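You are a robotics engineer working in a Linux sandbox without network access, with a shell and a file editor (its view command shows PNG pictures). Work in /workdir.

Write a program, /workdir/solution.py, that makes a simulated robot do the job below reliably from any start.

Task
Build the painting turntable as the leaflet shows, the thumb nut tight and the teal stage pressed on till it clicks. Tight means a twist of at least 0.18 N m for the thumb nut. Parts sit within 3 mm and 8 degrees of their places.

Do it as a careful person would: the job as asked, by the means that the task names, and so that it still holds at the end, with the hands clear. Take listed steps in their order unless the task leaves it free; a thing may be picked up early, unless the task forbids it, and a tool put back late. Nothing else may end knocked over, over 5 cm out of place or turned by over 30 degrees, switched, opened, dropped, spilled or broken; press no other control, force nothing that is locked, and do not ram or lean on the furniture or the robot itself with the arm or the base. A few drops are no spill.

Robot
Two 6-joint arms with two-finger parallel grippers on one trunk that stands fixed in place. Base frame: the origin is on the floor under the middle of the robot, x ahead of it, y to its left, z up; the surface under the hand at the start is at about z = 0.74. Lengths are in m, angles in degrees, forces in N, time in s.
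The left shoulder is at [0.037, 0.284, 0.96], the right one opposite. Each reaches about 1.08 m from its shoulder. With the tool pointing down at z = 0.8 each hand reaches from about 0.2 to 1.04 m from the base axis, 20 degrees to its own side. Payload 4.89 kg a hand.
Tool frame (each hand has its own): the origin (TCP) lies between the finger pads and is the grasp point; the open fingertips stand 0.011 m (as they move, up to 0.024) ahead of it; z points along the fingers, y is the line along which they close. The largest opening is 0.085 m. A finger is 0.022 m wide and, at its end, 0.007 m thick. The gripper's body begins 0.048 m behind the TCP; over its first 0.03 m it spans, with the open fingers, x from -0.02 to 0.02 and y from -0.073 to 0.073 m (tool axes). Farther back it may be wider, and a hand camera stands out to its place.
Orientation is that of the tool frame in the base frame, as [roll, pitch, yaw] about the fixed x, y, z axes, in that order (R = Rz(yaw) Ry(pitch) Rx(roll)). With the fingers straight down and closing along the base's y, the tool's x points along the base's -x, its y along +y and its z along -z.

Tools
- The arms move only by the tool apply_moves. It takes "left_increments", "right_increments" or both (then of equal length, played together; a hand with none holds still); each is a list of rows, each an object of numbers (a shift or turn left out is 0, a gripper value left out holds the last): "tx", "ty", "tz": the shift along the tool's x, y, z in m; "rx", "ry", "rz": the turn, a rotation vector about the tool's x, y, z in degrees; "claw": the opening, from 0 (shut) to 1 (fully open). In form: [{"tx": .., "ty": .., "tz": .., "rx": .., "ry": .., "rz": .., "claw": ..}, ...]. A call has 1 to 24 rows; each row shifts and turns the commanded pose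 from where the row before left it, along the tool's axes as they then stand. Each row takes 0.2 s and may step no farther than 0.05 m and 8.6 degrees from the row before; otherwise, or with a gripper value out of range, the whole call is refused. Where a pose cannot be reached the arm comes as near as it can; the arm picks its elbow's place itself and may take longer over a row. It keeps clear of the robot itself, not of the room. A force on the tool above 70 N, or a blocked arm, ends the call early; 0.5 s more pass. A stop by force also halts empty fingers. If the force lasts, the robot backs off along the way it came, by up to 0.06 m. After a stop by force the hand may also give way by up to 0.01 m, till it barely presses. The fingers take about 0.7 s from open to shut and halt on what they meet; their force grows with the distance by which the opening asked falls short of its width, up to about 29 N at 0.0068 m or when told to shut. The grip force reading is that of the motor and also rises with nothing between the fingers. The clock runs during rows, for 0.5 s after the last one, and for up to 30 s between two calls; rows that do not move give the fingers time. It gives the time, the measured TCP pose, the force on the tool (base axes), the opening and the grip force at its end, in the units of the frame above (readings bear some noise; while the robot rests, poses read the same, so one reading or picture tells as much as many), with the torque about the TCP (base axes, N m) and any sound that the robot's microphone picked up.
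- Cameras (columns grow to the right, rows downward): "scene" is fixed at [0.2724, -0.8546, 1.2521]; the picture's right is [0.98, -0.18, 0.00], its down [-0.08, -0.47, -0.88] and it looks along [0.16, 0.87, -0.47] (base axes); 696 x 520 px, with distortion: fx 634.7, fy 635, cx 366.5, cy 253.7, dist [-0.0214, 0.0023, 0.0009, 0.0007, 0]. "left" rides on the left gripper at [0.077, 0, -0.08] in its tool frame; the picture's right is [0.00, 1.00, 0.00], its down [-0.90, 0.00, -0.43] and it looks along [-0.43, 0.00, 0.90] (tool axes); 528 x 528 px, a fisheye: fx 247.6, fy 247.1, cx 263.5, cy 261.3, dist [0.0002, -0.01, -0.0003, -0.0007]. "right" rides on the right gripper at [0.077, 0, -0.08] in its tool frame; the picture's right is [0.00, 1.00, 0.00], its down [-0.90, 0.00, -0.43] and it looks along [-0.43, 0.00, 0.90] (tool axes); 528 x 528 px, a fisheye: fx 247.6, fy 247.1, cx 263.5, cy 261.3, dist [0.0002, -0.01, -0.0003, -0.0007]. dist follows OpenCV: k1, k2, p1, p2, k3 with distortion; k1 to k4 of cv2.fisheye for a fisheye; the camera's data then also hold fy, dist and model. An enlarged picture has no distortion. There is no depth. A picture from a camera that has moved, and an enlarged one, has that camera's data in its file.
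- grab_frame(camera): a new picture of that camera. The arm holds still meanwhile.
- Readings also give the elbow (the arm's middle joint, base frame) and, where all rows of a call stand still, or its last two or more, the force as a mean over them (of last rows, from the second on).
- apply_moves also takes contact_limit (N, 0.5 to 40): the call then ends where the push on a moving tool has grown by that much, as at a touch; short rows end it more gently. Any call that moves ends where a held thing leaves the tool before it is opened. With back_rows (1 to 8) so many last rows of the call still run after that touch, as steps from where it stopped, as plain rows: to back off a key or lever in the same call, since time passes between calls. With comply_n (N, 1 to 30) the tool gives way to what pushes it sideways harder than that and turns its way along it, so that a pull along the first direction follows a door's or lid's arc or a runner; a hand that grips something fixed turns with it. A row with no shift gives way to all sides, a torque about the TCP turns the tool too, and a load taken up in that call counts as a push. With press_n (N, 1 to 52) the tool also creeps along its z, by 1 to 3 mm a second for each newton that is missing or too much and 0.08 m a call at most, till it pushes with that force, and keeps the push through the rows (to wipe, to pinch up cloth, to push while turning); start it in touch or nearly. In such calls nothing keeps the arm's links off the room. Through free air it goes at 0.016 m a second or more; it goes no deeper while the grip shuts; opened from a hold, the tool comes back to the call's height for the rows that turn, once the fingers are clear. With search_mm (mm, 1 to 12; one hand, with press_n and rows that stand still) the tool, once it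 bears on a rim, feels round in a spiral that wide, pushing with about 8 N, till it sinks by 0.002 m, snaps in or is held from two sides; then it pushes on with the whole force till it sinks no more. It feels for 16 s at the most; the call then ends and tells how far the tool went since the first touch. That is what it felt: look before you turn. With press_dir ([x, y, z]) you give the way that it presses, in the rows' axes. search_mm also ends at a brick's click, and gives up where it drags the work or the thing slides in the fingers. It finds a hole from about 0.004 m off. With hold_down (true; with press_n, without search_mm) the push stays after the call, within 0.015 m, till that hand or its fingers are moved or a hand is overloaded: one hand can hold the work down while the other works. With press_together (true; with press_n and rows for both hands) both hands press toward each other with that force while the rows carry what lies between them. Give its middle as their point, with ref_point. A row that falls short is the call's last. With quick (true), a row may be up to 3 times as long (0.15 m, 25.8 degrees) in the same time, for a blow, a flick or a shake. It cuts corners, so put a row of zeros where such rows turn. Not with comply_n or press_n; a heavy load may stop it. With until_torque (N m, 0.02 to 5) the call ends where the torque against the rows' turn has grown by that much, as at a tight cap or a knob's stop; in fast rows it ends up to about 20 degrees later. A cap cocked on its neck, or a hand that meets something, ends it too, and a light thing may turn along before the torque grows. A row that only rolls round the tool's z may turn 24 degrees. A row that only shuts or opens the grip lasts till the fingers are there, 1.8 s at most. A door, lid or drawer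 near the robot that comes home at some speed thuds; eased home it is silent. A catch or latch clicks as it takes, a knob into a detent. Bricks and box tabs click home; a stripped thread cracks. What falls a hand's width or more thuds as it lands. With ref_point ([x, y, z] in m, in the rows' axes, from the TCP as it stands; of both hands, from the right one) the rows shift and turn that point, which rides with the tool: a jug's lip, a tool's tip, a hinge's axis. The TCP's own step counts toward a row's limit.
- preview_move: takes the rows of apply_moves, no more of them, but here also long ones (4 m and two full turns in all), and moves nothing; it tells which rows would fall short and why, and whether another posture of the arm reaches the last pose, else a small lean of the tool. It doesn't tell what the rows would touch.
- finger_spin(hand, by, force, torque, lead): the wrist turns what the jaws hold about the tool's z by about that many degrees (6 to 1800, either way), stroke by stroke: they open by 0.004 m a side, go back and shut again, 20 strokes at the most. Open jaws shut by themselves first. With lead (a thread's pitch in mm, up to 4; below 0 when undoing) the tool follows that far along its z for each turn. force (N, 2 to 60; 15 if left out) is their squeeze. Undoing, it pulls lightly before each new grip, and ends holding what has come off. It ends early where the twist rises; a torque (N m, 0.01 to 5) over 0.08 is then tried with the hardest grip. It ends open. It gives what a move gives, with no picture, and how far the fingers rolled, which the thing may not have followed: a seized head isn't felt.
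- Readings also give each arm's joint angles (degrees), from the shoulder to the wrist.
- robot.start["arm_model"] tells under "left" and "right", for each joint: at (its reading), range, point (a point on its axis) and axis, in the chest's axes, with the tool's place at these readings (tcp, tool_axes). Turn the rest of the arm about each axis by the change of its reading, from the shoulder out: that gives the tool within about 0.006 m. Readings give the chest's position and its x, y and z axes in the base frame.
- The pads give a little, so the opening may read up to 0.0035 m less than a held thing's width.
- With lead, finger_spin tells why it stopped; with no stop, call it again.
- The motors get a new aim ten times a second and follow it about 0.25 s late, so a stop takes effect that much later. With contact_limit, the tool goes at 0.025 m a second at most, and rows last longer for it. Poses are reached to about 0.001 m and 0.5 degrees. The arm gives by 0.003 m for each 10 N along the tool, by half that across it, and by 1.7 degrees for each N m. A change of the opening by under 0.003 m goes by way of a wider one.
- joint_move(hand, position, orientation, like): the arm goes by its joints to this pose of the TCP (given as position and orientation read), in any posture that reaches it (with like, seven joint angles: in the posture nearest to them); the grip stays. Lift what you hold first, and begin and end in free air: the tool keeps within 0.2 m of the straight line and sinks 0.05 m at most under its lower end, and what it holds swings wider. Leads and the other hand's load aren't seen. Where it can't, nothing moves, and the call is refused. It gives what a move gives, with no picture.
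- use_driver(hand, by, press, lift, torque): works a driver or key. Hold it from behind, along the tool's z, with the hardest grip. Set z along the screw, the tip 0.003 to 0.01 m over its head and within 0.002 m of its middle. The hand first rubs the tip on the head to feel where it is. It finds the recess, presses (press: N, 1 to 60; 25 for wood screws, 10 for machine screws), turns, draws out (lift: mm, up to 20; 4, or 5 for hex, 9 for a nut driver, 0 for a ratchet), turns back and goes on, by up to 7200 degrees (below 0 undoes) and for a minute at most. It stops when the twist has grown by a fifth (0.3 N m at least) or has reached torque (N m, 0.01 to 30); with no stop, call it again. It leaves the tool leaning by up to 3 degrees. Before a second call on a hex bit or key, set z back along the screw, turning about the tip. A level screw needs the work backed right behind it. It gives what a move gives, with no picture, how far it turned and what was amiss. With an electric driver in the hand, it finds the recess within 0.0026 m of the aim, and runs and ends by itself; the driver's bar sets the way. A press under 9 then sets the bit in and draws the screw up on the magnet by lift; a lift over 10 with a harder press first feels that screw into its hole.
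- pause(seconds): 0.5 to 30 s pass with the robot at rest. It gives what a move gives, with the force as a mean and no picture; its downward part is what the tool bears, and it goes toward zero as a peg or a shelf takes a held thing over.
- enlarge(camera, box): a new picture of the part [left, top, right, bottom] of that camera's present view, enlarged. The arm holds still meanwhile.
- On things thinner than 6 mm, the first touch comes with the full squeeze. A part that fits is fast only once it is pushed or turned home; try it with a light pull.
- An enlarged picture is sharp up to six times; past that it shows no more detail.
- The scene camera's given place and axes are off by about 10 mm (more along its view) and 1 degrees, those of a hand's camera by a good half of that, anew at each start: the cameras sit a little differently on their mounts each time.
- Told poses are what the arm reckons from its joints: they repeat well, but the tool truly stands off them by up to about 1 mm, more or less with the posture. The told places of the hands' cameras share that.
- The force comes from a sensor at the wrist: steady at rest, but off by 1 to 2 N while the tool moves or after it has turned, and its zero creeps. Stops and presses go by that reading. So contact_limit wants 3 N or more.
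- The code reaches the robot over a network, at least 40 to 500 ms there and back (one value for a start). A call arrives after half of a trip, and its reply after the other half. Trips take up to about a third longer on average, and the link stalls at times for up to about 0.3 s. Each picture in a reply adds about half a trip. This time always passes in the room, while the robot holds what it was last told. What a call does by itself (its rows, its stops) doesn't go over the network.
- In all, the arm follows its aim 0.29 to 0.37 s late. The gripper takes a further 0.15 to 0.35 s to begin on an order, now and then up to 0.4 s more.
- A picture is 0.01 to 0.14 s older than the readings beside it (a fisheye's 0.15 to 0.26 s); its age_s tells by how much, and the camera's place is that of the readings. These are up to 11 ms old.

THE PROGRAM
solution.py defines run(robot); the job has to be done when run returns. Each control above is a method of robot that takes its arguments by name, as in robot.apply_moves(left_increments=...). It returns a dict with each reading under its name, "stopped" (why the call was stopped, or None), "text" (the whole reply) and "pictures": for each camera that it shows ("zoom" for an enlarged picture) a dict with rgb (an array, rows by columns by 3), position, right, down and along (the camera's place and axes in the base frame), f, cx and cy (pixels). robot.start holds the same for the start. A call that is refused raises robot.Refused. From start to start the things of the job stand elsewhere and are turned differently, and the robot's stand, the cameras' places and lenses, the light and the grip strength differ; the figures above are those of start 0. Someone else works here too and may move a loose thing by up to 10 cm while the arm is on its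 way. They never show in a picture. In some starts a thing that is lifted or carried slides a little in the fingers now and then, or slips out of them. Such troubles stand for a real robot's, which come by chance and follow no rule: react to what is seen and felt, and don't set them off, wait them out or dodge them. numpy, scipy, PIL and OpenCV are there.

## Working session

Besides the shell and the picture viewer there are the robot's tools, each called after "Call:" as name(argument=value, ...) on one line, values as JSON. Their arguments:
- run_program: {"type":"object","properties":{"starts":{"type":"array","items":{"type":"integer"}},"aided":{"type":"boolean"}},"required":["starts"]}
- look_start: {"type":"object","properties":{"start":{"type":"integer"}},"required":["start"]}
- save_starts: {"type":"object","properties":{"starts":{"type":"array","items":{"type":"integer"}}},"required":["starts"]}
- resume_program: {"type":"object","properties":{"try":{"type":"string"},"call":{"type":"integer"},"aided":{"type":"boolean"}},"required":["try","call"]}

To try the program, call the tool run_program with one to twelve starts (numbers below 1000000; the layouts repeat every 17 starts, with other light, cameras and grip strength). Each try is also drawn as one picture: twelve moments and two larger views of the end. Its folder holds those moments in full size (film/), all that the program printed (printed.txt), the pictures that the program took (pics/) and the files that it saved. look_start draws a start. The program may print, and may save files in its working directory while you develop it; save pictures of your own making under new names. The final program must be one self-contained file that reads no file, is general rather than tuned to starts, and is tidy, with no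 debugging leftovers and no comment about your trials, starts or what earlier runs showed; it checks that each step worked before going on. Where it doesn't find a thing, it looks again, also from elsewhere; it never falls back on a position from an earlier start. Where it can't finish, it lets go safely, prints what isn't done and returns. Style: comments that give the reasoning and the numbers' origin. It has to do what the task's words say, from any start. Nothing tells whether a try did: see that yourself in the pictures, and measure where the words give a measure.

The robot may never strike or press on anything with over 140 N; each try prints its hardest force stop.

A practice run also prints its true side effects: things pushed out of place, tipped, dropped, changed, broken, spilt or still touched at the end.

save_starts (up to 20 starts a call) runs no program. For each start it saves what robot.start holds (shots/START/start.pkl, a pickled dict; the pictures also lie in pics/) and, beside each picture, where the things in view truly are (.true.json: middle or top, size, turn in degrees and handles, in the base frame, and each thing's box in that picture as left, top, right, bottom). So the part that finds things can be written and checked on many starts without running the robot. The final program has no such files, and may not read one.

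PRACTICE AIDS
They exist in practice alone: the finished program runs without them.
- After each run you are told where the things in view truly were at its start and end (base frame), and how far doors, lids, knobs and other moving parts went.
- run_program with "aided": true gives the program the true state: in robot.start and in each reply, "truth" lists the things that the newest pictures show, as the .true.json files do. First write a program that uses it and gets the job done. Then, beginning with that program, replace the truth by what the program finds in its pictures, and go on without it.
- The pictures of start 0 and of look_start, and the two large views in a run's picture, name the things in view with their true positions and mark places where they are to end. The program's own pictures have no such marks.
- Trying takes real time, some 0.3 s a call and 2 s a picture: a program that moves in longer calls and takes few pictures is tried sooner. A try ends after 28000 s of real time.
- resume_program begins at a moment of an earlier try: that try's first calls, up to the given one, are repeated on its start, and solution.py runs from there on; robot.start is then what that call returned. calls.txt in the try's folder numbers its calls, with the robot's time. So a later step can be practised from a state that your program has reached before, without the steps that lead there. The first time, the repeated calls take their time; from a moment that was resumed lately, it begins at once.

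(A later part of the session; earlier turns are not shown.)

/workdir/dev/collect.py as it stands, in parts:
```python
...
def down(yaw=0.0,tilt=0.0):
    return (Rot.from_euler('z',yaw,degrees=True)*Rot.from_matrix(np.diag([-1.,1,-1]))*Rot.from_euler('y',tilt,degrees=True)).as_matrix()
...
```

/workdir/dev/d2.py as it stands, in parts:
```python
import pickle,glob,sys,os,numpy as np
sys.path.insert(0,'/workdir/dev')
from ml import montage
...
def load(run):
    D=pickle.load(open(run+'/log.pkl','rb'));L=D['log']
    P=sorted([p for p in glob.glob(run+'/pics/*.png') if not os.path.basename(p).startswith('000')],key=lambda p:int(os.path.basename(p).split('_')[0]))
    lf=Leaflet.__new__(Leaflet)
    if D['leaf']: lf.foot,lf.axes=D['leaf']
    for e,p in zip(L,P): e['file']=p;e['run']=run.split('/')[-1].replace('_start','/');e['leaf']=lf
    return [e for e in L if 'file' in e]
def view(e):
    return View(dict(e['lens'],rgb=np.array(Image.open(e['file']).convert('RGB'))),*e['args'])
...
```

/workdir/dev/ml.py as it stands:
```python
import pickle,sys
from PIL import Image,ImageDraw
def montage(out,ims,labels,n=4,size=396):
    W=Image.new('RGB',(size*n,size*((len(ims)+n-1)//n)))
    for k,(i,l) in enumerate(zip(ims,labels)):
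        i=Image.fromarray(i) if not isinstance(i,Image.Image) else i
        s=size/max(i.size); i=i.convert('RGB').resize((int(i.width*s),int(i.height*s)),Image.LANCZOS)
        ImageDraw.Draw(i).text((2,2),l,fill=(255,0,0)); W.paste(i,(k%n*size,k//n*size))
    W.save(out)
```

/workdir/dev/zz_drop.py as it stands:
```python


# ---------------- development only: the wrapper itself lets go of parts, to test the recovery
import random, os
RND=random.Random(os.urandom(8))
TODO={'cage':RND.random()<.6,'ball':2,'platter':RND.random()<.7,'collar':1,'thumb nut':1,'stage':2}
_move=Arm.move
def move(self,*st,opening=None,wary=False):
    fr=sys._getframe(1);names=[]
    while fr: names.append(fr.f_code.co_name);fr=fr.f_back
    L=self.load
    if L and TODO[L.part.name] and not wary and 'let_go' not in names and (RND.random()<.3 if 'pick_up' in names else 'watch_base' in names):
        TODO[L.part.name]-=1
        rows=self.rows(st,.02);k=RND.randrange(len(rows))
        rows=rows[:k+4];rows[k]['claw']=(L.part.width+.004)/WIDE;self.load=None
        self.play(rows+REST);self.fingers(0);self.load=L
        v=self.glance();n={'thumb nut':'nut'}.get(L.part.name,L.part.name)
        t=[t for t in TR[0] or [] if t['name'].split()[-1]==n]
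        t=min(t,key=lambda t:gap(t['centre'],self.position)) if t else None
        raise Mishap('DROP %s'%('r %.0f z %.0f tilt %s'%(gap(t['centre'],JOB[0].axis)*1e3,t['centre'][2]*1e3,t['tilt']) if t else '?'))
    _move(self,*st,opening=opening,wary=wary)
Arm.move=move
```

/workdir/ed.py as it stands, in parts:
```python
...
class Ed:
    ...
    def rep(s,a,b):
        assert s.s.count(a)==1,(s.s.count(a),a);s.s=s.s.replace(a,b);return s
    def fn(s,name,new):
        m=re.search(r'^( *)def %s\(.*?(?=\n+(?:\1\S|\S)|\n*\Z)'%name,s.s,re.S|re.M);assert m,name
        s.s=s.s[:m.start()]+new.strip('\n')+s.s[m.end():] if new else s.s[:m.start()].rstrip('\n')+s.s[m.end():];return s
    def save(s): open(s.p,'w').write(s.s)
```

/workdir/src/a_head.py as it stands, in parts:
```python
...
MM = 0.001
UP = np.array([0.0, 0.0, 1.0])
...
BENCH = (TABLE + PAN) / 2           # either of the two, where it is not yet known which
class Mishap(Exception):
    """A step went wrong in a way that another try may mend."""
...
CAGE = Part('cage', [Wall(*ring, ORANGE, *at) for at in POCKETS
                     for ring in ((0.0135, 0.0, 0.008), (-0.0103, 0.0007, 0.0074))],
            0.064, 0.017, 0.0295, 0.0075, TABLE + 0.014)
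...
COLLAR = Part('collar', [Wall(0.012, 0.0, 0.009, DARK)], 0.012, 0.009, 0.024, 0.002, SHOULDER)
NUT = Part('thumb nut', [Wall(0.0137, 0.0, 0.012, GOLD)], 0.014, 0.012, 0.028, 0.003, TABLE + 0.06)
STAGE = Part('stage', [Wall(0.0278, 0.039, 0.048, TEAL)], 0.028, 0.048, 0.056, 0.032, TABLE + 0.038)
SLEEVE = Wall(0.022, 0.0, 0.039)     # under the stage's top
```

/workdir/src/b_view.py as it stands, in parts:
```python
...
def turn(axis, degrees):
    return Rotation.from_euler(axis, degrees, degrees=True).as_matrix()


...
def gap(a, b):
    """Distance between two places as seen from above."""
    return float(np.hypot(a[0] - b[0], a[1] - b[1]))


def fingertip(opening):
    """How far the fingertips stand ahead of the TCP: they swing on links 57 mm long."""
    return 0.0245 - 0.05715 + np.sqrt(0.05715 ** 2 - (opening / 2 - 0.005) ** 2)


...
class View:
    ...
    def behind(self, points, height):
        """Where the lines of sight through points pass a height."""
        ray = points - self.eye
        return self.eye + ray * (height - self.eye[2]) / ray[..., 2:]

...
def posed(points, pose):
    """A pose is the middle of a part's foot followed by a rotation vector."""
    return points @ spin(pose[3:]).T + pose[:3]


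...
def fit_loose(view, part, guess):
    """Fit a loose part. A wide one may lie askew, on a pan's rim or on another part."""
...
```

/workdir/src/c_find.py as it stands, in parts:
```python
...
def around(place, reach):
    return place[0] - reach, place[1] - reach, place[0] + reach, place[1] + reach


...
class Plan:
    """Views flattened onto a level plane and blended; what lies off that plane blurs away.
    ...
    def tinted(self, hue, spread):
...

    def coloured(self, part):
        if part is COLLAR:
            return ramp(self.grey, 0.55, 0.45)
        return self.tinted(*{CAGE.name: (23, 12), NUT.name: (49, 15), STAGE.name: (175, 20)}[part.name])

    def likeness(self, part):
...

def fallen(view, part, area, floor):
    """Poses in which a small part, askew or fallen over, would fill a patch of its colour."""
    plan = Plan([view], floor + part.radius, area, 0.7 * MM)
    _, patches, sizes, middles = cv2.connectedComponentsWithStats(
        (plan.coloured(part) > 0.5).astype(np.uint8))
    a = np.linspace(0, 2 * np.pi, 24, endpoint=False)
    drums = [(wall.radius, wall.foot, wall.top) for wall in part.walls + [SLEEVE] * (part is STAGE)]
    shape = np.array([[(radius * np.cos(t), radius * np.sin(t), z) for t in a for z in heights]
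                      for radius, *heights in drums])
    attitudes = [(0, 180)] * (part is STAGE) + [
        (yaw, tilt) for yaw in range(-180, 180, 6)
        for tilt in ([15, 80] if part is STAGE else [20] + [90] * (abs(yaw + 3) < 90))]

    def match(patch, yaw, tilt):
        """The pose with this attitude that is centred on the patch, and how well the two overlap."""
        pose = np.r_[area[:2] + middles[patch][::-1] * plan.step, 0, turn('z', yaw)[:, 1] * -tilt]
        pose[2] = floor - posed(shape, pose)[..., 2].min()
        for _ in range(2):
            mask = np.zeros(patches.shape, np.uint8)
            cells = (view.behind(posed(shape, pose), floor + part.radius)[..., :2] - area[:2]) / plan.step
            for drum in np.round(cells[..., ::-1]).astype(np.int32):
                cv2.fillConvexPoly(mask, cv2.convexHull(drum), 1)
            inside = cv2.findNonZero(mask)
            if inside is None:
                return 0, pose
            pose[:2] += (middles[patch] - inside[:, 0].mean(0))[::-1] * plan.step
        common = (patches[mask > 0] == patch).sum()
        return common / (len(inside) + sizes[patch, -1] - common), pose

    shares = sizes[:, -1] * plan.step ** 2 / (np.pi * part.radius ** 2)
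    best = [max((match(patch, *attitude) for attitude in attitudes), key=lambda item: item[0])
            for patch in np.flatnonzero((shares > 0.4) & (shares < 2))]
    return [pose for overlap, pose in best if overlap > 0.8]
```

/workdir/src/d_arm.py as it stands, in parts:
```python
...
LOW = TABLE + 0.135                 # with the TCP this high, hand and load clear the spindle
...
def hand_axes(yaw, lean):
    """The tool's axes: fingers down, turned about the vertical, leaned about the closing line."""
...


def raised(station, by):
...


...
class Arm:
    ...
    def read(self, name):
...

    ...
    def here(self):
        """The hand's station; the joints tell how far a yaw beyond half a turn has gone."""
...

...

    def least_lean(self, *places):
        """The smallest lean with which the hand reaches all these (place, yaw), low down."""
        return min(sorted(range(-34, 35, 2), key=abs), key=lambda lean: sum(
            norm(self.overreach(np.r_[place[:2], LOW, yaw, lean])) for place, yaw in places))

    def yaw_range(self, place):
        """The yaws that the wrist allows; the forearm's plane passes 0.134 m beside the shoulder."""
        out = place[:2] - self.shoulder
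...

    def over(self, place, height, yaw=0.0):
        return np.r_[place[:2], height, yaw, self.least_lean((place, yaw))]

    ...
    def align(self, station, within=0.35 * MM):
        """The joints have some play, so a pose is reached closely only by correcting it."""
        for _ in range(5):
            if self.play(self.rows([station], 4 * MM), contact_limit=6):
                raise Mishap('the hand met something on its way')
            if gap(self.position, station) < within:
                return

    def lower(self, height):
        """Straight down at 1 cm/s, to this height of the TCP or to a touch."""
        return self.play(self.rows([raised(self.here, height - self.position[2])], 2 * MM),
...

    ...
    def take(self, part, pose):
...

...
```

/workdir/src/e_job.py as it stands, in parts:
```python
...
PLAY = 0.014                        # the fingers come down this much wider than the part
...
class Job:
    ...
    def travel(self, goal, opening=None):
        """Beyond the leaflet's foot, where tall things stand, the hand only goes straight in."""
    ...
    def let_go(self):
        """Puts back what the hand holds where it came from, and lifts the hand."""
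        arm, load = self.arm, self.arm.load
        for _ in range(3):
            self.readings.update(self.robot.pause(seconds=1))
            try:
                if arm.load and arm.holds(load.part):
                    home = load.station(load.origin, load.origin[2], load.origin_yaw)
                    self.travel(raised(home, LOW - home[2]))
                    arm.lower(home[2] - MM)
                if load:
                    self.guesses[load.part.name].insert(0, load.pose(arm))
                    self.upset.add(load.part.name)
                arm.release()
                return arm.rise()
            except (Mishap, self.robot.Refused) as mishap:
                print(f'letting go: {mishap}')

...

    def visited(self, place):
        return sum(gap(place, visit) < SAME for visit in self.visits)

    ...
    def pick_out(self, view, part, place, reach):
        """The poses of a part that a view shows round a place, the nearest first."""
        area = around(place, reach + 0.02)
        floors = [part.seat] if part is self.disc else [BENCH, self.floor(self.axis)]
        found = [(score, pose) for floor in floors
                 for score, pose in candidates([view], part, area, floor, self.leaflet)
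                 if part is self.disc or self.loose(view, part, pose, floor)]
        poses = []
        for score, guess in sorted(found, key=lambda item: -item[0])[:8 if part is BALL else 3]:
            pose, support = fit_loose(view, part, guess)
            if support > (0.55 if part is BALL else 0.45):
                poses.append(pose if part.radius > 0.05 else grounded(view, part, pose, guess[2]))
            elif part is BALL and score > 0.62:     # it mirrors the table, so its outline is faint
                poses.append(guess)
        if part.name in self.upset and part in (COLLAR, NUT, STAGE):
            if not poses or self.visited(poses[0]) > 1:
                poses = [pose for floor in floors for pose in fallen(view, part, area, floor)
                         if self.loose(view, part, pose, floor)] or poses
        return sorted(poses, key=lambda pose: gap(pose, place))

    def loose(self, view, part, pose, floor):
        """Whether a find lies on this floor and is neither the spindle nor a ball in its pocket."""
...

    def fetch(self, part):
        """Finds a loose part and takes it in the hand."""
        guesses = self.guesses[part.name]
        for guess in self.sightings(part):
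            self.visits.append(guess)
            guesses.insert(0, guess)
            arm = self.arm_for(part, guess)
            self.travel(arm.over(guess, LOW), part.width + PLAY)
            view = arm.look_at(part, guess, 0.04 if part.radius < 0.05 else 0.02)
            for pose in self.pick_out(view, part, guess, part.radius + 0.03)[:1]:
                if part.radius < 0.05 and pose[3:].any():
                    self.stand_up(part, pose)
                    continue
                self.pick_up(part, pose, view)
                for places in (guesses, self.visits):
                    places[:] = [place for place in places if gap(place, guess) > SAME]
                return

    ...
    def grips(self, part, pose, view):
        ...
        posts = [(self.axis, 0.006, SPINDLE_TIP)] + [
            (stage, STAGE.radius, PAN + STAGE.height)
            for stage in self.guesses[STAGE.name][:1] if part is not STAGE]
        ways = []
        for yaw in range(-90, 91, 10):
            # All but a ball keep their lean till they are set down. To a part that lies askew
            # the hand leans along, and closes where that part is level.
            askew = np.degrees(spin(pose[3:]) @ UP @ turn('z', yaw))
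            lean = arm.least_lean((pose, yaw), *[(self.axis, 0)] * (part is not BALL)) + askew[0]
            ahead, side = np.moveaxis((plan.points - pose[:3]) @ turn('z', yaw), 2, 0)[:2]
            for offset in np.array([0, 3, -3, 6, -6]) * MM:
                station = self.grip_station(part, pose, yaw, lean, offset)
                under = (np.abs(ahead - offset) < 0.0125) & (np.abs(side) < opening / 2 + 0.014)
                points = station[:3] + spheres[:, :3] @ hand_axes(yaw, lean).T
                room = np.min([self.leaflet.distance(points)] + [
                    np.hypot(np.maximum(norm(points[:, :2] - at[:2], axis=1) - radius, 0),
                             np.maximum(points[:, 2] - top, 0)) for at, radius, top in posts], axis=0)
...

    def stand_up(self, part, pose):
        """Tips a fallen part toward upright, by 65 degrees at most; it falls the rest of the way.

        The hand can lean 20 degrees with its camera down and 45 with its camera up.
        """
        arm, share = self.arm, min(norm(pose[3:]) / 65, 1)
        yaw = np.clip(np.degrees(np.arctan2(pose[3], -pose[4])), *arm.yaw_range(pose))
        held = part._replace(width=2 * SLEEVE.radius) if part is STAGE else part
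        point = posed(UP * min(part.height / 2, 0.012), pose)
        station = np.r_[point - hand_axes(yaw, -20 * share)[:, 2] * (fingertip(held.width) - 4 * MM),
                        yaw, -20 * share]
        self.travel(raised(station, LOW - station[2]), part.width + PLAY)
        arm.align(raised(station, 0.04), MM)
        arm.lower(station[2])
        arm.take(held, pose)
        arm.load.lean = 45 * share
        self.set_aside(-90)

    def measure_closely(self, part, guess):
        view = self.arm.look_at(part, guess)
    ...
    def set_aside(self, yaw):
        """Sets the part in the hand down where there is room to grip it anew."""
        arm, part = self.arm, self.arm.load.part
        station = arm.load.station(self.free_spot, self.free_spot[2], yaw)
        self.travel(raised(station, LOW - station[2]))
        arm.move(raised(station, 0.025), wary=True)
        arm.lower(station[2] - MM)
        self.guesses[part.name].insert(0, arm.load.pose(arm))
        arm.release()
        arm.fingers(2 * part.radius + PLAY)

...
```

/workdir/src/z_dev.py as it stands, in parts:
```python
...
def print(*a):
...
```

View /tmp/f2.png

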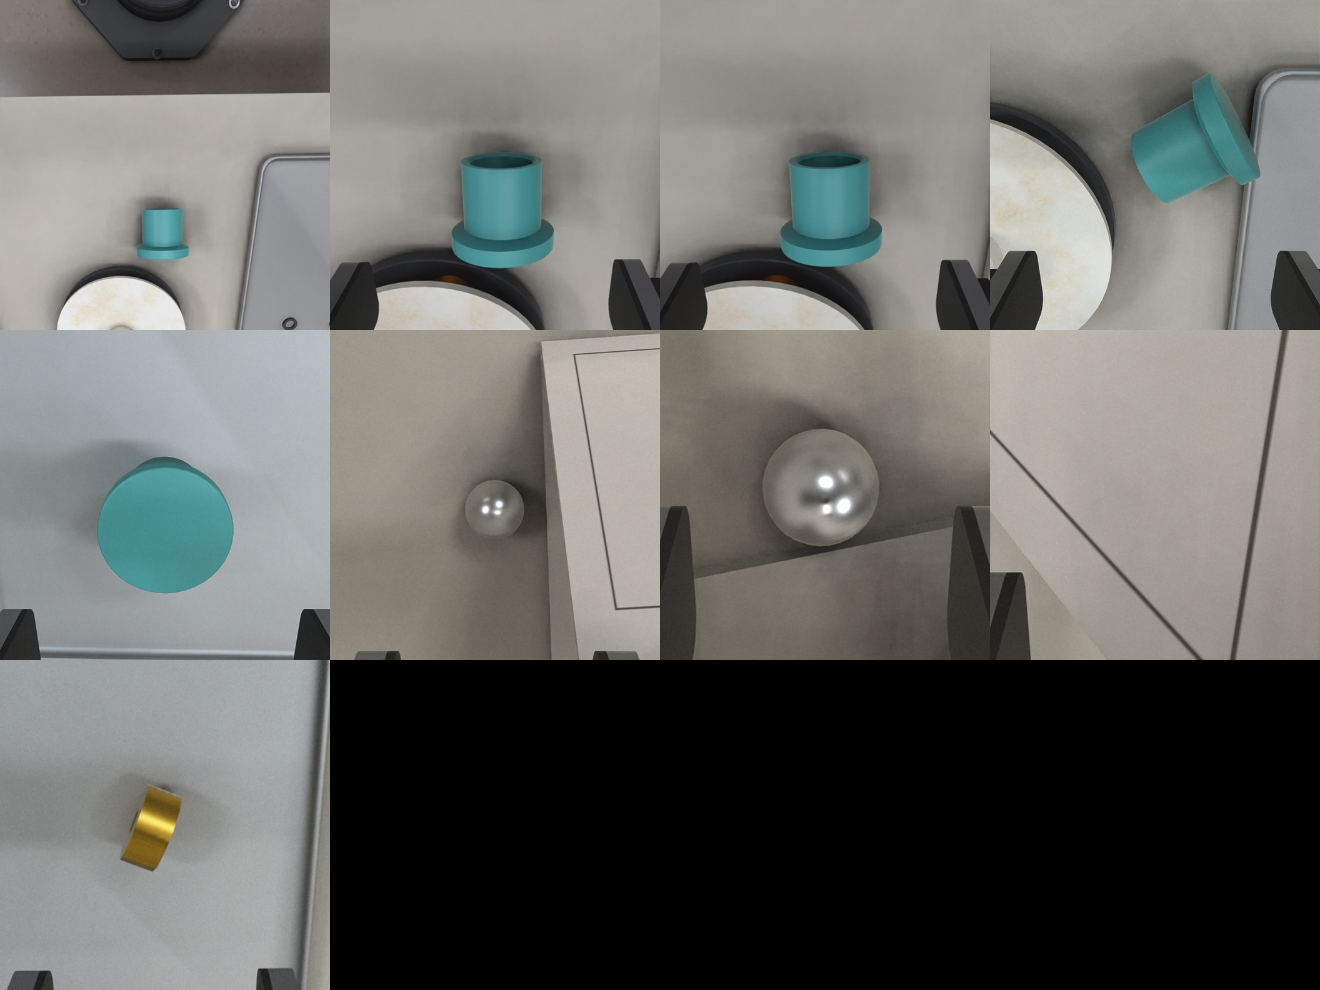

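```bash
cd /workdir && cat > dev/t_f3.py <<'E'
import sys,time,inspect; sys.path.insert(0,'/workdir/dev')
from d2 import *
import d2
src=open('/workdir/src/c_find.py').read();src=src[src.index('def fallen'):].replace("    return [pose for overlap","    return plan,patches,[sorted([(round(match(patch,*a)[0],3),a) for a in attitudes])[::-1][:4] for patch in np.flatnonzero((shares > 0.4) & (shares < 2))]\n    return [pose for overlap")
exec(src)
ims=[]
for e in load('/workdir/runs/018_start46'):
    if e['call'] in (553,555,570):
        v=view(e);pl,pa,r=fallen(v,STAGE,around([.48,-.04],.078),BENCH);print(e['call'],r,e['fits'][0][1][:2])
        pl,pa,r=fallen(v,STAGE,around([.457,-.04],.078),BENCH);print(e['call'],r)
        ims+= [(np.clip(pl.rgb*180,0,255)).astype(np.uint8),np.dstack([(pa>0)*255]*3).astype(np.uint8)]
Image.fromarray(np.hstack(ims)).save('/tmp/f3.png')
E
python3 dev/t_f3.py
```

```text
553 [[(np.float64(0.923), (-180, 80)), (np.float64(0.894), (-174, 80)), (np.float64(0.89), (174, 80)), (np.float64(0.826), (-168, 80))]] [ 0.48 -0.04]
553 [[(np.float64(0.86), (-180, 80)), (np.float64(0.854), (174, 80)), (np.float64(0.853), (-174, 80)), (np.float64(0.807), (-168, 80))]]
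555 [[(np.float64(0.925), (-180, 80)), (np.float64(0.906), (-174, 80)), (np.float64(0.899), (174, 80)), (np.float64(0.854), (-168, 80))]] [ 0.48 -0.04]
555 [[(np.float64(0.843), (0, 180)), (np.float64(0.805), (-174, 15)), (np.float64(0.8), (-180, 15)), (np.float64(0.798), (-168, 15))]]
570 [[(np.float64(0.917), (-180, 80)), (np.float64(0.912), (-174, 80)), (np.float64(0.895), (174, 80)), (np.float64(0.857), (-168, 80))]] [ 0.48 -0.04]
570 [[(np.float64(0.839), (0, 180)), (np.float64(0.799), (-174, 15)), (np.float64(0.794), (-180, 15)), (np.float64(0.793), (-168, 15))]]
```

View /tmp/f3.png

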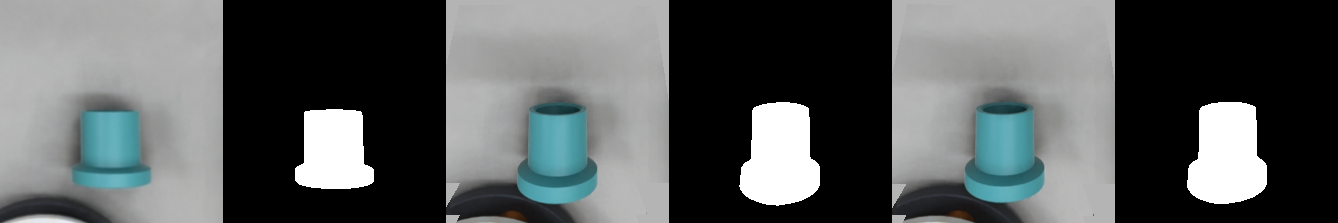

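```bash
cd /workdir && cat ed.py && cat > /tmp/e1.py <<'E'
import sys; sys.path.insert(0,'/workdir')
from ed import Ed
c=Ed('c_find.py')
c.fn('fallen','''def fallen(view, part, area, floor):
    """Poses in which a small part, askew or fallen over, would fill a patch of its colour."""
    level = floor + part.radius
    plan = Plan([view], level, area, 0.7 * MM)
    _, patches, sizes, middles = cv2.connectedComponentsWithStats(
        (plan.coloured(part) > 0.5).astype(np.uint8))
    a = np.linspace(0, 2 * np.pi, 24, endpoint=False)
    drums = np.array([[(wall.radius * np.cos(t), wall.radius * np.sin(t), z)
                       for t in a for z in (wall.foot, wall.top)]
                      for wall in part.walls + [SLEEVE] * (part is STAGE)])
    # As (yaw, tilt): on a pan's rim, on its side or upside down. Nut and collar have like ends.
    attitudes = [(0, 180)] * (part is STAGE) + [
        (yaw, tilt) for yaw in range(-180, 180, 6)
        for tilt in ([15, 80] if part is STAGE else [20] + [90] * (-90 <= yaw < 90))]

    def match(patch, yaw, tilt):
        """How well the part covers the patch when centred on it, and its pose there."""
        pose = np.r_[0, 0, 0, turn('z', yaw)[:, 1] * -tilt]
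        shape = posed(drums, pose)
        pose[:2] = area[:2] + middles[patch][::-1] * plan.step - shape.mean((0, 1))[:2]
        pose[2] = floor - shape[..., 2].min()
        for _ in range(2):
            mask = np.zeros(patches.shape, np.uint8)
            cells = (view.behind(posed(drums, pose), level)[..., :2] - area[:2]) / plan.step
            for drum in np.round(cells[..., ::-1]).astype(np.int32):
                cv2.fillConvexPoly(mask, cv2.convexHull(drum), 1)
            inside = cv2.findNonZero(mask)
            if inside is None:
                return 0, pose
            pose[:2] += (middles[patch] - inside[:, 0].mean(0))[::-1] * plan.step
        common = (patches[mask > 0] == patch).sum()
        return common / (len(inside) + sizes[patch, -1] - common), pose

    shares = sizes[:, -1] * plan.step ** 2 / (np.pi * part.radius ** 2)
    best = [max((match(patch, *attitude) for attitude in attitudes), key=lambda item: item[0])
            for patch in np.flatnonzero((shares > 0.4) & (shares < 2))]
    return [pose for overlap, pose in best if overlap > 0.8]
''')
c.rep("""        return self.tinted(*{CAGE.name: (23, 12), NUT.name: (49, 15), STAGE.name: (175, 20)}[part.name])
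""","""        hues = {CAGE.name: (23, 12), NUT.name: (49, 15), STAGE.name: (175, 20)}
        return self.tinted(*hues[part.name])
""")
c.save()
d=Ed('d_arm.py')
d.rep('''    def least_lean(self, *places):
        """The smallest lean with which the hand reaches all these (place, yaw), low down."""
        return min(sorted(range(-34, 35, 2), key=abs), key=lambda lean: sum(
''','''    def lean_for(self, *places, wish=0):
        """The lean nearest to the wish with which the hand reaches all these (place, yaw)."""
        leans = sorted(range(-34, 35, 2), key=lambda lean: abs(lean - wish))
        return min(leans, key=lambda lean: sum(
''')
d.rep('self.least_lean(','self.lean_for(')
d.rep('''            if gap(self.position, station) < within:
                return
''','''            if gap(self.position, station) < within:
                return
        if gap(self.position, station) > 3 * MM:
            raise Mishap('the arm fell short')
''')
d.save()
e=Ed('e_job.py')
e.rep('''                    self.guesses[load.part.name].insert(0, load.pose(arm))
''','''                    self.expect(load.part, load.pose(arm))
''')
e.rep('''        self.guesses[part.name].insert(0, arm.load.pose(arm))
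''','''        self.expect(part, arm.load.pose(arm))
''')
e.rep('''    def visited(self, place):
''','''    def expect(self, part, place):
        """Notes that a part has just left the hand here."""
        self.guesses[part.name].insert(0, place)
        self.visits = [visit for visit in self.visits if gap(visit, place) > 0.05]

    def visited(self, place):
''')
e.rep('''        poses = []
        for score, guess in sorted''','''        poses, upright = [], False
        for score, guess in sorted''')
e.rep('''            pose, support = fit_loose(view, part, guess)
            if support > (0.55''','''            pose, support = fit_loose(view, part, guess)
            upright |= support > 0.65
            if support > (0.55''')
e.rep('''        if part.name in self.upset and part in (COLLAR, NUT, STAGE):
            if not poses or self.visited(poses[0]) > 1:
                poses = [pose for floor in floors for pose in fallen(view, part, area, floor)
                         if self.loose(view, part, pose, floor)] or poses
''','''        if part.name in self.upset and part in (COLLAR, NUT, STAGE) and not upright:
            if not poses or self.visited(poses[0]) == 2:
                poses = [pose for floor in floors for pose in fallen(view, part, area, floor)
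                         if self.loose(view, part, pose, floor)] or poses
''')
e.fn('stand_up','''    def stand_up(self, part, pose):
        """Tips a fallen part toward upright, by 65 degrees at most; it falls the rest of the way.

        Near the table the hand can lean 20 degrees with its camera down and 45 with it up.
        """
        arm, tilt = self.arm, norm(pose[3:])
        yaw = np.clip(np.degrees(np.arctan2(pose[3], -pose[4])), *arm.yaw_range(pose))
        lean = arm.lean_for((pose, yaw), wish=-min(tilt / 3, 20))
        held = part._replace(width=2 * SLEEVE.radius) if part is STAGE else part
        point = posed(UP * min(part.height / 2, 0.012), pose)
        point -= hand_axes(yaw, lean)[:, 2] * (fingertip(held.width) - 4 * MM)
        station = np.r_[point, yaw, lean]
        self.travel(raised(station, LOW - station[2]), part.width + PLAY)
        arm.align(raised(station, 0.04), MM)
        arm.lower(station[2])
        arm.take(held, pose)
        arm.load.lean = min(lean + tilt, 45)
        self.set_aside(-90)
''')
e.s=e.s.replace('arm.least_lean(','arm.lean_for(') if hasattr(e,'s') else None
e.save()
E
python3 /tmp/e1.py; grep -n "least_lean" src/*.py; ./build.sh; python3 dev/t_f3.py 2>&1 | cut -c1-120; python3 - <<'E'
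import re,glob
mx=[]
for f in glob.glob('/workdir/runs/01[678]*/trace.txt'):
    for l in open(f):
        m=re.search(r'align \[(.*)\]',l)
        if m:
            a=[float(x) for x in m.group(1).split()];mx.append(((a[0]**2+a[1]**2)**.5,f[14:26]))
print(len(mx),sorted(mx)[-8:])
E
```

```text
import re
class Ed:
    def __init__(s,p): s.p='/workdir/src/'+p;s.s=open(s.p).read()
    def rep(s,a,b):
        assert s.s.count(a)==1,(s.s.count(a),a);s.s=s.s.replace(a,b);return s
    def fn(s,name,new):
        m=re.search(r'^( *)def %s\(.*?(?=\n+(?:\1\S|\S)|\n*\Z)'%name,s.s,re.S|re.M);assert m,name
        s.s=s.s[:m.start()]+new.strip('\n')+s.s[m.end():] if new else s.s[:m.start()].rstrip('\n')+s.s[m.end():];return s
    def save(s): open(s.p,'w').write(s.s)
1422 solution.py
553 [[(np.float64(0.925), (-180, 80)), (np.float64(0.891), (-174, 80)), (np.float64(0.886), (174, 80)), (np.float64(0.83
553 [[(np.float64(0.926), (-180, 80)), (np.float64(0.893), (-174, 80)), (np.float64(0.886), (174, 80)), (np.float64(0.83
555 [[(np.float64(0.922), (-180, 80)), (np.float64(0.901), (174, 80)), (np.float64(0.898), (-174, 80)), (np.float64(0.85
555 [[(np.float64(0.92), (-180, 80)), (np.float64(0.901), (174, 80)), (np.float64(0.899), (-174, 80)), (np.float64(0.855
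570 [[(np.float64(0.915), (-180, 80)), (np.float64(0.902), (-174, 80)), (np.float64(0.897), (174, 80)), (np.float64(0.85
570 [[(np.float64(0.917), (-180, 80)), (np.float64(0.902), (-174, 80)), (np.float64(0.895), (174, 80)), (np.float64(0.85
864 [(1.0, '016_start37/'), (1.004987562112089, '016_start37/'), (1.0295630140987, '016_start31/'), (1.0295630140987, '016_start35/'), (1.0295630140987, '016_start35/'), (1.0295630140987, '018_start41/'), (68.53269292826599, '018_start39/'), (69.93375436797312, '018_start39/')]
```

```bash
cd /workdir && cat > /tmp/e2.py <<'E'
import sys; sys.path.insert(0,'/workdir')
from ed import Ed
c=Ed('c_find.py')
c.rep('''    # As (yaw, tilt): on a pan's rim, on its side or upside down. Nut and collar have like ends.
    attitudes = [(0, 180)] * (part is STAGE) + [''','''    # As (yaw, tilt): upright, upside down, on a pan's rim or on its side. Of nut and collar,
    # both ends are alike.
    attitudes = [(0, 0)] + [(0, 180)] * (part is STAGE) + [''')
c.rep('''"""Poses in which a small part, askew or fallen over, would fill a patch of its colour."""''','''"""Poses in which a small part, however it has landed, would fill a patch of its colour."""''')
c.save()
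e=Ed('e_job.py')
e.rep('''            if not poses or self.visited(poses[0]) == 2:
                poses = [pose for floor in floors for pose in fallen(view, part, area, floor)
                         if self.loose(view, part, pose, floor)] or poses
''','''            poses = [pose for floor in floors for pose in fallen(view, part, area, floor)
                     if self.loose(view, part, pose, floor)] or poses
''')
e.rep("if part is STAGE else part\n","if part is STAGE and tilt > 45 else part\n")
e.save()
E
python3 /tmp/e2.py; sed -i "s/^TODO=.*/TODO={'cage':0,'ball':0,'platter':1,'collar':2,'thumb nut':2,'stage':2}/" dev/zz_drop.py; ./build.sh && cat dev/zz_drop.py >> solution.py && python3 -m py_compile solution.py
```

```text
1422 solution.py
```

Call:
run_program(starts=[39,41,42,46,47,48,49,50], aided=true)

```text
start 39: the program ran to its end; ended at 2213 s after 1546 calls; force stops 0; side effects: none; picture: runs/019_start39/film.png
truly, at the start (base frame, m): turntable base middle [0.506, -0.15, 0.774], turned 15.0 degrees; ball cage middle [0.427, 0.159, 0.752], turned 89.0 degrees; steel ball middle [0.53, 0.247, 0.753], turned -111.0 degrees; steel ball middle [0.375, 0.04, 0.753], turned 72.0 degrees; steel ball middle [0.301, -0.147, 0.749], turned 97.0 degrees; steel ball middle [0.64, 0.216, 0.749], turned -136.0 degrees; steel ball middle [0.464, -0.031, 0.749], turned -5.0 degrees; steel ball middle [0.357, -0.117, 0.749], turned -88.0 degrees; turntable platter middle [0.526, -0.454, 0.752], turned 113.0 degrees; spindle collar middle [0.383, -0.213, 0.744], turned 88.0 degrees; thumb nut middle [0.305, -0.359, 0.746], turned 97.0 degrees; painting stage middle [0.291, -0.447, 0.764], turned 97.0 degrees; platter pan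 middle [0.469, -0.415, 0.745], turned -90.0 degrees; bearing pan middle [0.454, 0.135, 0.745], turned -90.0 degrees; red hose plug middle [0.721, 0.31, 0.785], turned -90.0 degrees; blue hose plug middle [0.721, 0.365, 0.785], turned -90.0 degrees
truly, at the end (base frame, m): turntable base middle [0.506, -0.15, 0.774], turned 14.0 degrees; ball cage middle [0.506, -0.151, 0.762], turned 87.0 degrees; steel ball middle [0.502, -0.201, 0.763], turned 32.0 degrees; steel ball middle [0.551, -0.129, 0.763], turned -5.0 degrees; steel ball middle [0.46, -0.173, 0.763], turned 91.0 degrees; steel ball middle [0.548, -0.179, 0.763], turned -121.0 degrees; steel ball middle [0.51, -0.101, 0.763], turned 48.0 degrees; steel ball middle [0.465, -0.123, 0.763], turned -95.0 degrees; turntable platter middle [0.505, -0.15, 0.781], turned 54.0 degrees; spindle collar middle [0.506, -0.15, 0.795], turned -138.0 degrees; thumb nut middle [0.506, -0.15, 0.806], turned 147.0 degrees; painting stage middle [0.291, -0.447, 0.764], turned 97.0 degrees; platter pan middle [0.469, -0.415, 0.745], turned -90.0 degrees; yellow air hose middle [0.613, 0.575, 0.754]; red air hose middle [0.591, 0.4, 0.751]; blue air hose middle [0.626, 0.405, 0.755]
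[218] platter: DROP r 197 z 757 tilt 3
[268] collar: DROP r 139 z 744 tilt 0
[288] collar: DROP r 140 z 744 tilt 0
[351] thumb nut: DROP r 117 z 746 tilt 180
[372] thumb nut: DROP r 117 z 746 tilt 180
[1541] Stopped: the thumb nut would not tighten. Not done: tighten the thumb nut; set the stage on the platter; press the stage till it clicks.
real 4414 sim 2213 pics 277

start 41: the program ran to its end; ended at 2412 s after 1574 calls; force stops 0; side effects: none; picture: runs/019_start41/film.png
truly, at the start (base frame, m): turntable base middle [0.486, -0.05, 0.774], turned 4.0 degrees; ball cage middle [0.394, 0.225, 0.752], turned -78.0 degrees; steel ball middle [0.553, 0.314, 0.753], turned 122.0 degrees; steel ball middle [0.336, 0.056, 0.749], turned -93.0 degrees; steel ball middle [0.562, 0.096, 0.749], turned -77.0 degrees; steel ball middle [0.528, 0.393, 0.749], turned -9.0 degrees; steel ball middle [0.474, 0.123, 0.753], turned -128.0 degrees; steel ball middle [0.61, 0.059, 0.749], turned -26.0 degrees; turntable platter middle [0.524, -0.305, 0.752], turned -90.0 degrees; spindle collar middle [0.297, -0.11, 0.744], turned -121.0 degrees; thumb nut middle [0.289, -0.188, 0.746], turned 80.0 degrees; painting stage middle [0.348, -0.302, 0.768], turned 15.0 degrees; bearing pan middle [0.454, 0.235, 0.745], turned -90.0 degrees; turntable leaflet middle [0.742, 0.009, 0.873], turned -89.0 degrees; red hose plug middle [0.721, 0.41, 0.785], turned -90.0 degrees; platter pan middle [0.469, -0.315, 0.745], turned -90.0 degrees
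truly, at the end (base frame, m): turntable base middle [0.486, -0.052, 0.774], turned 4.0 degrees; ball cage middle [0.486, -0.052, 0.762], turned -83.0 degrees; steel ball middle [0.493, -0.101, 0.763], turned 128.0 degrees; steel ball middle [0.44, -0.032, 0.763], turned -110.0 degrees; steel ball middle [0.526, -0.022, 0.763], turned 20.0 degrees; steel ball middle [0.446, -0.081, 0.763], turned -66.0 degrees; steel ball middle [0.532, -0.072, 0.763], turned -45.0 degrees; steel ball middle [0.48, -0.003, 0.763], turned -50.0 degrees; turntable platter middle [0.486, -0.051, 0.781], turned 169.0 degrees; spindle collar middle [0.486, -0.053, 0.795], turned 92.0 degrees; thumb nut middle [0.486, -0.052, 0.806], turned -87.0 degrees; painting stage middle [0.348, -0.302, 0.768], turned 15.0 degrees; red air hose middle [0.591, 0.5, 0.751]; blue air hose middle [0.625, 0.505, 0.755]; yellow air hose middle [0.613, 0.675, 0.754]; platter pan middle [0.469, -0.315, 0.745], turned -90.0 degrees
[222] platter: DROP r 258 z 752 tilt 0
[264] collar: DROP r 198 z 744 tilt 0
[287] collar: DROP r 258 z 744 tilt 0
[336] thumb nut: DROP r 162 z 746 tilt 180
[358] thumb nut: DROP r 162 z 746 tilt 180
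[1569] Stopped: the thumb nut would not tighten. Not done: tighten the thumb nut; set the stage on the platter; press the stage till it clicks.
real 4523 sim 2412 pics 274

start 42: the program ran to its end; ended at 1630 s after 768 calls; force stops 0; side effects: none; picture: runs/019_start42/film.png
truly, at the start (base frame, m): turntable base middle [0.329, -0.033, 0.774], turned 137.0 degrees; ball cage middle [0.355, 0.289, 0.752], turned -81.0 degrees; steel ball middle [0.481, 0.341, 0.753], turned 107.0 degrees; steel ball middle [0.622, 0.3, 0.749], turned 160.0 degrees; steel ball middle [0.467, 0.009, 0.749], turned 136.0 degrees; steel ball middle [0.421, 0.149, 0.753], turned -138.0 degrees; steel ball middle [0.509, 0.022, 0.749], turned -65.0 degrees; steel ball middle [0.237, 0.17, 0.749], turned -15.0 degrees; turntable platter middle [0.442, -0.276, 0.752], turned -178.0 degrees; spindle collar middle [0.28, -0.168, 0.744], turned 101.0 degrees; thumb nut middle [0.245, -0.43, 0.746], turned -89.0 degrees; painting stage middle [0.349, -0.478, 0.764], turned -128.0 degrees; platter pan middle [0.419, -0.315, 0.745], turned -90.0 degrees; red hose plug middle [0.672, 0.41, 0.785], turned -90.0 degrees; turntable leaflet middle [0.723, 0.026, 0.873], turned -77.0 degrees; bearing pan middle [0.405, 0.235, 0.745], turned -90.0 degrees
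truly, at the end (base frame, m): turntable base middle [0.328, -0.034, 0.774], turned 136.0 degrees; ball cage middle [0.328, -0.034, 0.762], turned -82.0 degrees; steel ball middle [0.335, -0.084, 0.763], turned 144.0 degrees; steel ball middle [0.289, -0.065, 0.763], turned 168.0 degrees; steel ball middle [0.375, -0.053, 0.763], turned 142.0 degrees; steel ball middle [0.321, 0.016, 0.763], turned 140.0 degrees; steel ball middle [0.367, -0.003, 0.763], turned -60.0 degrees; steel ball middle [0.282, -0.016, 0.763], turned -16.0 degrees; turntable platter middle [0.329, -0.034, 0.781], turned 145.0 degrees; spindle collar middle [0.328, -0.034, 0.795], turned 125.0 degrees; thumb nut middle [0.328, -0.034, 0.806], turned -10.0 degrees; painting stage middle [0.439, -0.288, 0.768], turned 164.0 degrees; red air hose middle [0.541, 0.5, 0.751]; blue air hose middle [0.576, 0.505, 0.755]; yellow air hose middle [0.564, 0.675, 0.754]; blue hose plug middle [0.672, 0.545, 0.785], turned -90.0 degrees
[223] platter: DROP r 225 z 757 tilt 3
[272] collar: DROP r 146 z 744 tilt 0
[291] collar: DROP r 146 z 744 tilt 0
[304] collar: it is no longer where it was seen
[373] thumb nut: DROP r 49 z 784 tilt 0
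[395] thumb nut: DROP r 49 z 784 tilt 0
[544] stage: DROP r 112 z 764 tilt 180
[598] stage: DROP r 158 z 770 tilt 165
[647] stage: the fingers missed it
[662] stage: the fingers missed it
[677] stage: the fingers missed it
[765] Stopped: no stage is to be found within reach. Not done: set the stage on the platter; press the stage till it clicks.
real 2199 sim 1630 pics 217

start 46: the program ran to its end; ended at 1078 s after 642 calls; force stops 0; side effects: none; picture: runs/019_start46/film.png
truly, at the start (base frame, m): turntable base middle [0.602, -0.086, 0.774], turned -84.0 degrees; ball cage middle [0.483, 0.189, 0.752], turned 26.0 degrees; steel ball middle [0.639, 0.151, 0.753], turned -113.0 degrees; steel ball middle [0.743, 0.198, 0.749], turned 91.0 degrees; steel ball middle [0.561, -0.207, 0.749], turned 12.0 degrees; steel ball middle [0.641, 0.085, 0.753], turned 47.0 degrees; steel ball middle [0.437, 0.102, 0.753], turned -121.0 degrees; steel ball middle [0.469, 0.013, 0.749], turned -119.0 degrees; turntable platter middle [0.629, -0.363, 0.752], turned -89.0 degrees; spindle collar middle [0.68, -0.204, 0.744], turned -163.0 degrees; thumb nut middle [0.394, -0.427, 0.746], turned 16.0 degrees; painting stage middle [0.506, -0.322, 0.768], turned 2.0 degrees; platter pan middle [0.574, -0.374, 0.745], turned -89.0 degrees; bearing pan middle [0.554, 0.185, 0.745], turned -90.0 degrees; turntable leaflet middle [0.868, -0.064, 0.873], turned -90.0 degrees; red air hose middle [0.691, 0.45, 0.751]
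truly, at the end (base frame, m): turntable base middle [0.602, -0.086, 0.774], turned -84.0 degrees; ball cage middle [0.602, -0.086, 0.762], turned 26.0 degrees; steel ball middle [0.599, -0.135, 0.763], turned 21.0 degrees; steel ball middle [0.557, -0.107, 0.763], turned 90.0 degrees; steel ball middle [0.562, -0.058, 0.763], turned 8.0 degrees; steel ball middle [0.644, -0.113, 0.763], turned 122.0 degrees; steel ball middle [0.647, -0.063, 0.763], turned -131.0 degrees; steel ball middle [0.606, -0.036, 0.763], turned -73.0 degrees; turntable platter middle [0.603, -0.085, 0.781], turned -178.0 degrees; spindle collar middle [0.602, -0.086, 0.795], turned 180.0 degrees; thumb nut middle [0.602, -0.086, 0.806], turned -27.0 degrees; painting stage middle [0.603, -0.085, 0.802], turned 109.0 degrees; platter pan middle [0.574, -0.376, 0.745], turned -89.0 degrees; red air hose middle [0.691, 0.45, 0.751]; yellow air hose middle [0.714, 0.625, 0.754]; blue air hose middle [0.726, 0.455, 0.755]
[217] platter: DROP r 279 z 752 tilt 0
[264] collar: DROP r 140 z 744 tilt 0
[286] collar: DROP r 66 z 782 tilt 0
[332] thumb nut: DROP r 400 z 746 tilt 0
[352] thumb nut: DROP r 320 z 754 tilt 20
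[510] stage: DROP r 257 z 768 tilt 0
[530] stage: DROP r 220 z 768 tilt 180
[577] stage: the fingers missed it
[641] The turntable is built.
real 1599 sim 1078 pics 167

start 47: the program ran to its end; ended at 2251 s after 1567 calls; force stops 0; side effects: none; picture: runs/019_start47/film.png
truly, at the start (base frame, m): turntable base middle [0.437, -0.209, 0.774], turned -87.0 degrees; ball cage middle [0.325, 0.051, 0.752], turned -82.0 degrees; steel ball middle [0.469, 0.004, 0.753], turned -138.0 degrees; steel ball middle [0.429, 0.051, 0.753], turned 45.0 degrees; steel ball middle [0.242, -0.14, 0.749], turned -136.0 degrees; steel ball middle [0.472, -0.07, 0.749], turned 129.0 degrees; steel ball middle [0.422, 0.194, 0.753], turned 13.0 degrees; steel ball middle [0.502, 0.185, 0.753], turned -67.0 degrees; turntable platter middle [0.472, -0.493, 0.752], turned 76.0 degrees; spindle collar middle [0.306, -0.112, 0.744], turned 0.0 degrees; thumb nut middle [0.432, -0.368, 0.75], turned -120.0 degrees; painting stage middle [0.291, -0.527, 0.768], turned 25.0 degrees; red hose plug middle [0.672, 0.26, 0.785], turned -90.0 degrees; blue hose plug middle [0.672, 0.315, 0.785], turned -90.0 degrees; blue air hose middle [0.576, 0.355, 0.755]; blue hose plug middle [0.672, 0.395, 0.785], turned -90.0 degrees
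truly, at the end (base frame, m): turntable base middle [0.437, -0.209, 0.774], turned -87.0 degrees; ball cage middle [0.437, -0.209, 0.762], turned -82.0 degrees; steel ball middle [0.483, -0.229, 0.763], turned -60.0 degrees; steel ball middle [0.477, -0.178, 0.763], turned 50.0 degrees; steel ball middle [0.444, -0.259, 0.763], turned 172.0 degrees; steel ball middle [0.431, -0.16, 0.763], turned 83.0 degrees; steel ball middle [0.398, -0.239, 0.763], turned 79.0 degrees; steel ball middle [0.391, -0.189, 0.763], turned -1.0 degrees; turntable platter middle [0.437, -0.209, 0.781], turned -16.0 degrees; spindle collar middle [0.437, -0.208, 0.795], turned -123.0 degrees; thumb nut middle [0.438, -0.208, 0.806], turned -81.0 degrees; painting stage middle [0.291, -0.527, 0.768], turned 25.0 degrees; platter pan middle [0.41, -0.464, 0.745], turned -94.0 degrees; yellow air hose middle [0.564, 0.525, 0.754]; yellow hose plug middle [0.672, 0.565, 0.785], turned -90.0 degrees; yellow hose plug middle [0.672, 0.485, 0.785], turned -90.0 degrees
[227] platter: DROP r 287 z 752 tilt 0
[276] collar: DROP r 108 z 751 tilt 90
[318] collar: DROP r 114 z 744 tilt 0
[365] thumb nut: DROP r 105 z 746 tilt 0
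[388] thumb nut: DROP r 51 z 784 tilt 180
[1563] Stopped: the thumb nut would not tighten. Not done: tighten the thumb nut; set the stage on the platter; press the stage till it clicks.
real 4393 sim 2251 pics 278

start 48: the program ran to its end; ended at 2284 s after 1579 calls; force stops 0; side effects: none; picture: runs/019_start48/film.png
truly, at the start (base frame, m): turntable base middle [0.571, -0.062, 0.774], turned -4.0 degrees; ball cage middle [0.444, 0.225, 0.752], turned -78.0 degrees; steel ball middle [0.637, 0.05, 0.749], turned -82.0 degrees; steel ball middle [0.661, 0.206, 0.749], turned 16.0 degrees; steel ball middle [0.413, 0.065, 0.749], turned 164.0 degrees; steel ball middle [0.353, 0.005, 0.749], turned -12.0 degrees; steel ball middle [0.484, 0.333, 0.753], turned -147.0 degrees; steel ball middle [0.402, -0.077, 0.749], turned 120.0 degrees; turntable platter middle [0.574, -0.305, 0.752], turned -90.0 degrees; spindle collar middle [0.395, -0.508, 0.744], turned 174.0 degrees; thumb nut middle [0.418, -0.274, 0.75], turned -147.0 degrees; painting stage middle [0.339, -0.366, 0.764], turned 162.0 degrees; bearing pan middle [0.504, 0.235, 0.745], turned -90.0 degrees; turntable leaflet middle [0.825, -0.019, 0.873], turned -86.0 degrees; red hose plug middle [0.772, 0.41, 0.785], turned -90.0 degrees; platter pan middle [0.519, -0.315, 0.745], turned -90.0 degrees
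truly, at the end (base frame, m): turntable base middle [0.571, -0.057, 0.774], turned -4.0 degrees; ball cage middle [0.571, -0.058, 0.762], turned -78.0 degrees; steel ball middle [0.534, -0.091, 0.763], turned -69.0 degrees; steel ball middle [0.524, -0.043, 0.763], turned 15.0 degrees; steel ball middle [0.62, -0.073, 0.763], turned 153.0 degrees; steel ball middle [0.609, -0.024, 0.763], turned -1.0 degrees; steel ball middle [0.582, -0.106, 0.763], turned -115.0 degrees; steel ball middle [0.562, -0.009, 0.763], turned 71.0 degrees; turntable platter middle [0.571, -0.057, 0.781], turned -139.0 degrees; spindle collar middle [0.572, -0.057, 0.795], turned 9.0 degrees; thumb nut middle [0.572, -0.058, 0.806], turned 84.0 degrees; painting stage middle [0.339, -0.366, 0.764], turned 162.0 degrees; red air hose middle [0.641, 0.5, 0.751]; blue air hose middle [0.676, 0.505, 0.755]; platter pan middle [0.519, -0.315, 0.745], turned -90.0 degrees; yellow air hose middle [0.664, 0.675, 0.754]
[216] platter: DROP r 178 z 757 tilt 3
[263] collar: DROP r 514 z 744 tilt 0
[285] collar: DROP r 177 z 748 tilt 180
[361] thumb nut: DROP r 66 z 784 tilt 0
[384] thumb nut: DROP r 42 z 784 tilt 180
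[1574] Stopped: the thumb nut would not tighten. Not done: tighten the thumb nut; set the stage on the platter; press the stage till it clicks.
real 4391 sim 2284 pics 284

start 49: the program ran to its end; ended at 1160 s after 685 calls; force stops 0; side effects: none; picture: runs/019_start49/film.png
truly, at the start (base frame, m): turntable base middle [0.396, 0.032, 0.774], turned 47.0 degrees; ball cage middle [0.315, 0.35, 0.752], turned -72.0 degrees; steel ball middle [0.554, 0.138, 0.749], turned 123.0 degrees; steel ball middle [0.424, 0.242, 0.753], turned -98.0 degrees; steel ball middle [0.536, -0.006, 0.749], turned -107.0 degrees; steel ball middle [0.461, 0.204, 0.753], turned -103.0 degrees; steel ball middle [0.425, 0.367, 0.753], turned -126.0 degrees; steel ball middle [0.261, 0.134, 0.749], turned 127.0 degrees; turntable platter middle [0.477, -0.288, 0.752], turned -17.0 degrees; spindle collar middle [0.403, -0.424, 0.744], turned 5.0 degrees; thumb nut middle [0.258, -0.082, 0.746], turned -97.0 degrees; painting stage middle [0.303, -0.253, 0.768], turned -33.0 degrees; red hose plug middle [0.672, 0.46, 0.785], turned -90.0 degrees; blue hose plug middle [0.672, 0.515, 0.785], turned -90.0 degrees; bearing pan middle [0.389, 0.31, 0.745], turned -89.0 degrees; blue air hose middle [0.576, 0.555, 0.755]
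truly, at the end (base frame, m): turntable base middle [0.396, 0.032, 0.774], turned 47.0 degrees; ball cage middle [0.396, 0.032, 0.762], turned -73.0 degrees; steel ball middle [0.362, -0.005, 0.763], turned 140.0 degrees; steel ball middle [0.382, 0.08, 0.763], turned -161.0 degrees; steel ball middle [0.411, -0.016, 0.763], turned -150.0 degrees; steel ball middle [0.431, 0.069, 0.763], turned 4.0 degrees; steel ball middle [0.347, 0.043, 0.763], turned -136.0 degrees; steel ball middle [0.446, 0.02, 0.763], turned 127.0 degrees; turntable platter middle [0.396, 0.032, 0.781], turned -112.0 degrees; spindle collar middle [0.396, 0.031, 0.795], turned -69.0 degrees; thumb nut middle [0.396, 0.032, 0.806], turned 149.0 degrees; painting stage middle [0.473, -0.25, 0.768], turned -15.0 degrees; red air hose middle [0.541, 0.55, 0.751]; blue air hose middle [0.576, 0.555, 0.755]; blue hose plug middle [0.672, 0.515, 0.785], turned -90.0 degrees; blue hose plug middle [0.672, 0.595, 0.785], turned -90.0 degrees
[45] cage: it is no longer where it was seen
[232] platter: DROP r 309 z 752 tilt 0
[278] collar: DROP r 456 z 744 tilt 0
[299] collar: DROP r 455 z 744 tilt 0
[342] thumb nut: DROP r 178 z 746 tilt 0
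[365] thumb nut: DROP r 1 z 813 tilt 0
[529] stage: DROP r 331 z 768 tilt 180
[562] stage: the fingers missed it
[577] stage: the fingers missed it
[592] stage: the fingers missed it
[682] Stopped: no stage is to be found within reach. Not done: set the stage on the platter; press the stage till it clicks.
real 1732 sim 1160 pics 187

start 50: the program ran to its end; ended at 640 s after 361 calls; force stops 0; side effects: none; picture: runs/019_start50/film.png
truly, at the start (base frame, m): turntable base middle [0.333, -0.034, 0.774], turned -40.0 degrees; ball cage middle [0.326, 0.197, 0.752], turned 8.0 degrees; steel ball middle [0.632, 0.185, 0.749], turned 64.0 degrees; steel ball middle [0.556, -0.133, 0.749], turned 83.0 degrees; steel ball middle [0.563, 0.183, 0.749], turned 174.0 degrees; steel ball middle [0.47, 0.39, 0.749], turned -58.0 degrees; steel ball middle [0.484, 0.165, 0.753], turned 110.0 degrees; steel ball middle [0.346, 0.346, 0.753], turned 101.0 degrees; turntable platter middle [0.474, -0.305, 0.752], turned -90.0 degrees; spindle collar middle [0.26, -0.29, 0.744], turned 46.0 degrees; thumb nut middle [0.43, -0.41, 0.75], turned -87.0 degrees; painting stage middle [0.377, -0.494, 0.764], turned -8.0 degrees; turntable leaflet middle [0.703, -0.083, 0.873], turned -93.0 degrees; bearing pan middle [0.404, 0.235, 0.745], turned -90.0 degrees; platter pan middle [0.419, -0.315, 0.745], turned -90.0 degrees; red hose plug middle [0.671, 0.41, 0.785], turned -90.0 degrees
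truly, at the end (base frame, m): 
[216] platter: DROP r 305 z 752 tilt 0
[263] collar: DROP r 401 z 50 tilt 180
[358] Stopped: no collar is to be found within reach. Not done: set the collar on the spindle; start the thumb nut; tighten the thumb nut; set the stage on 
real 983 sim 640 pics 120
```

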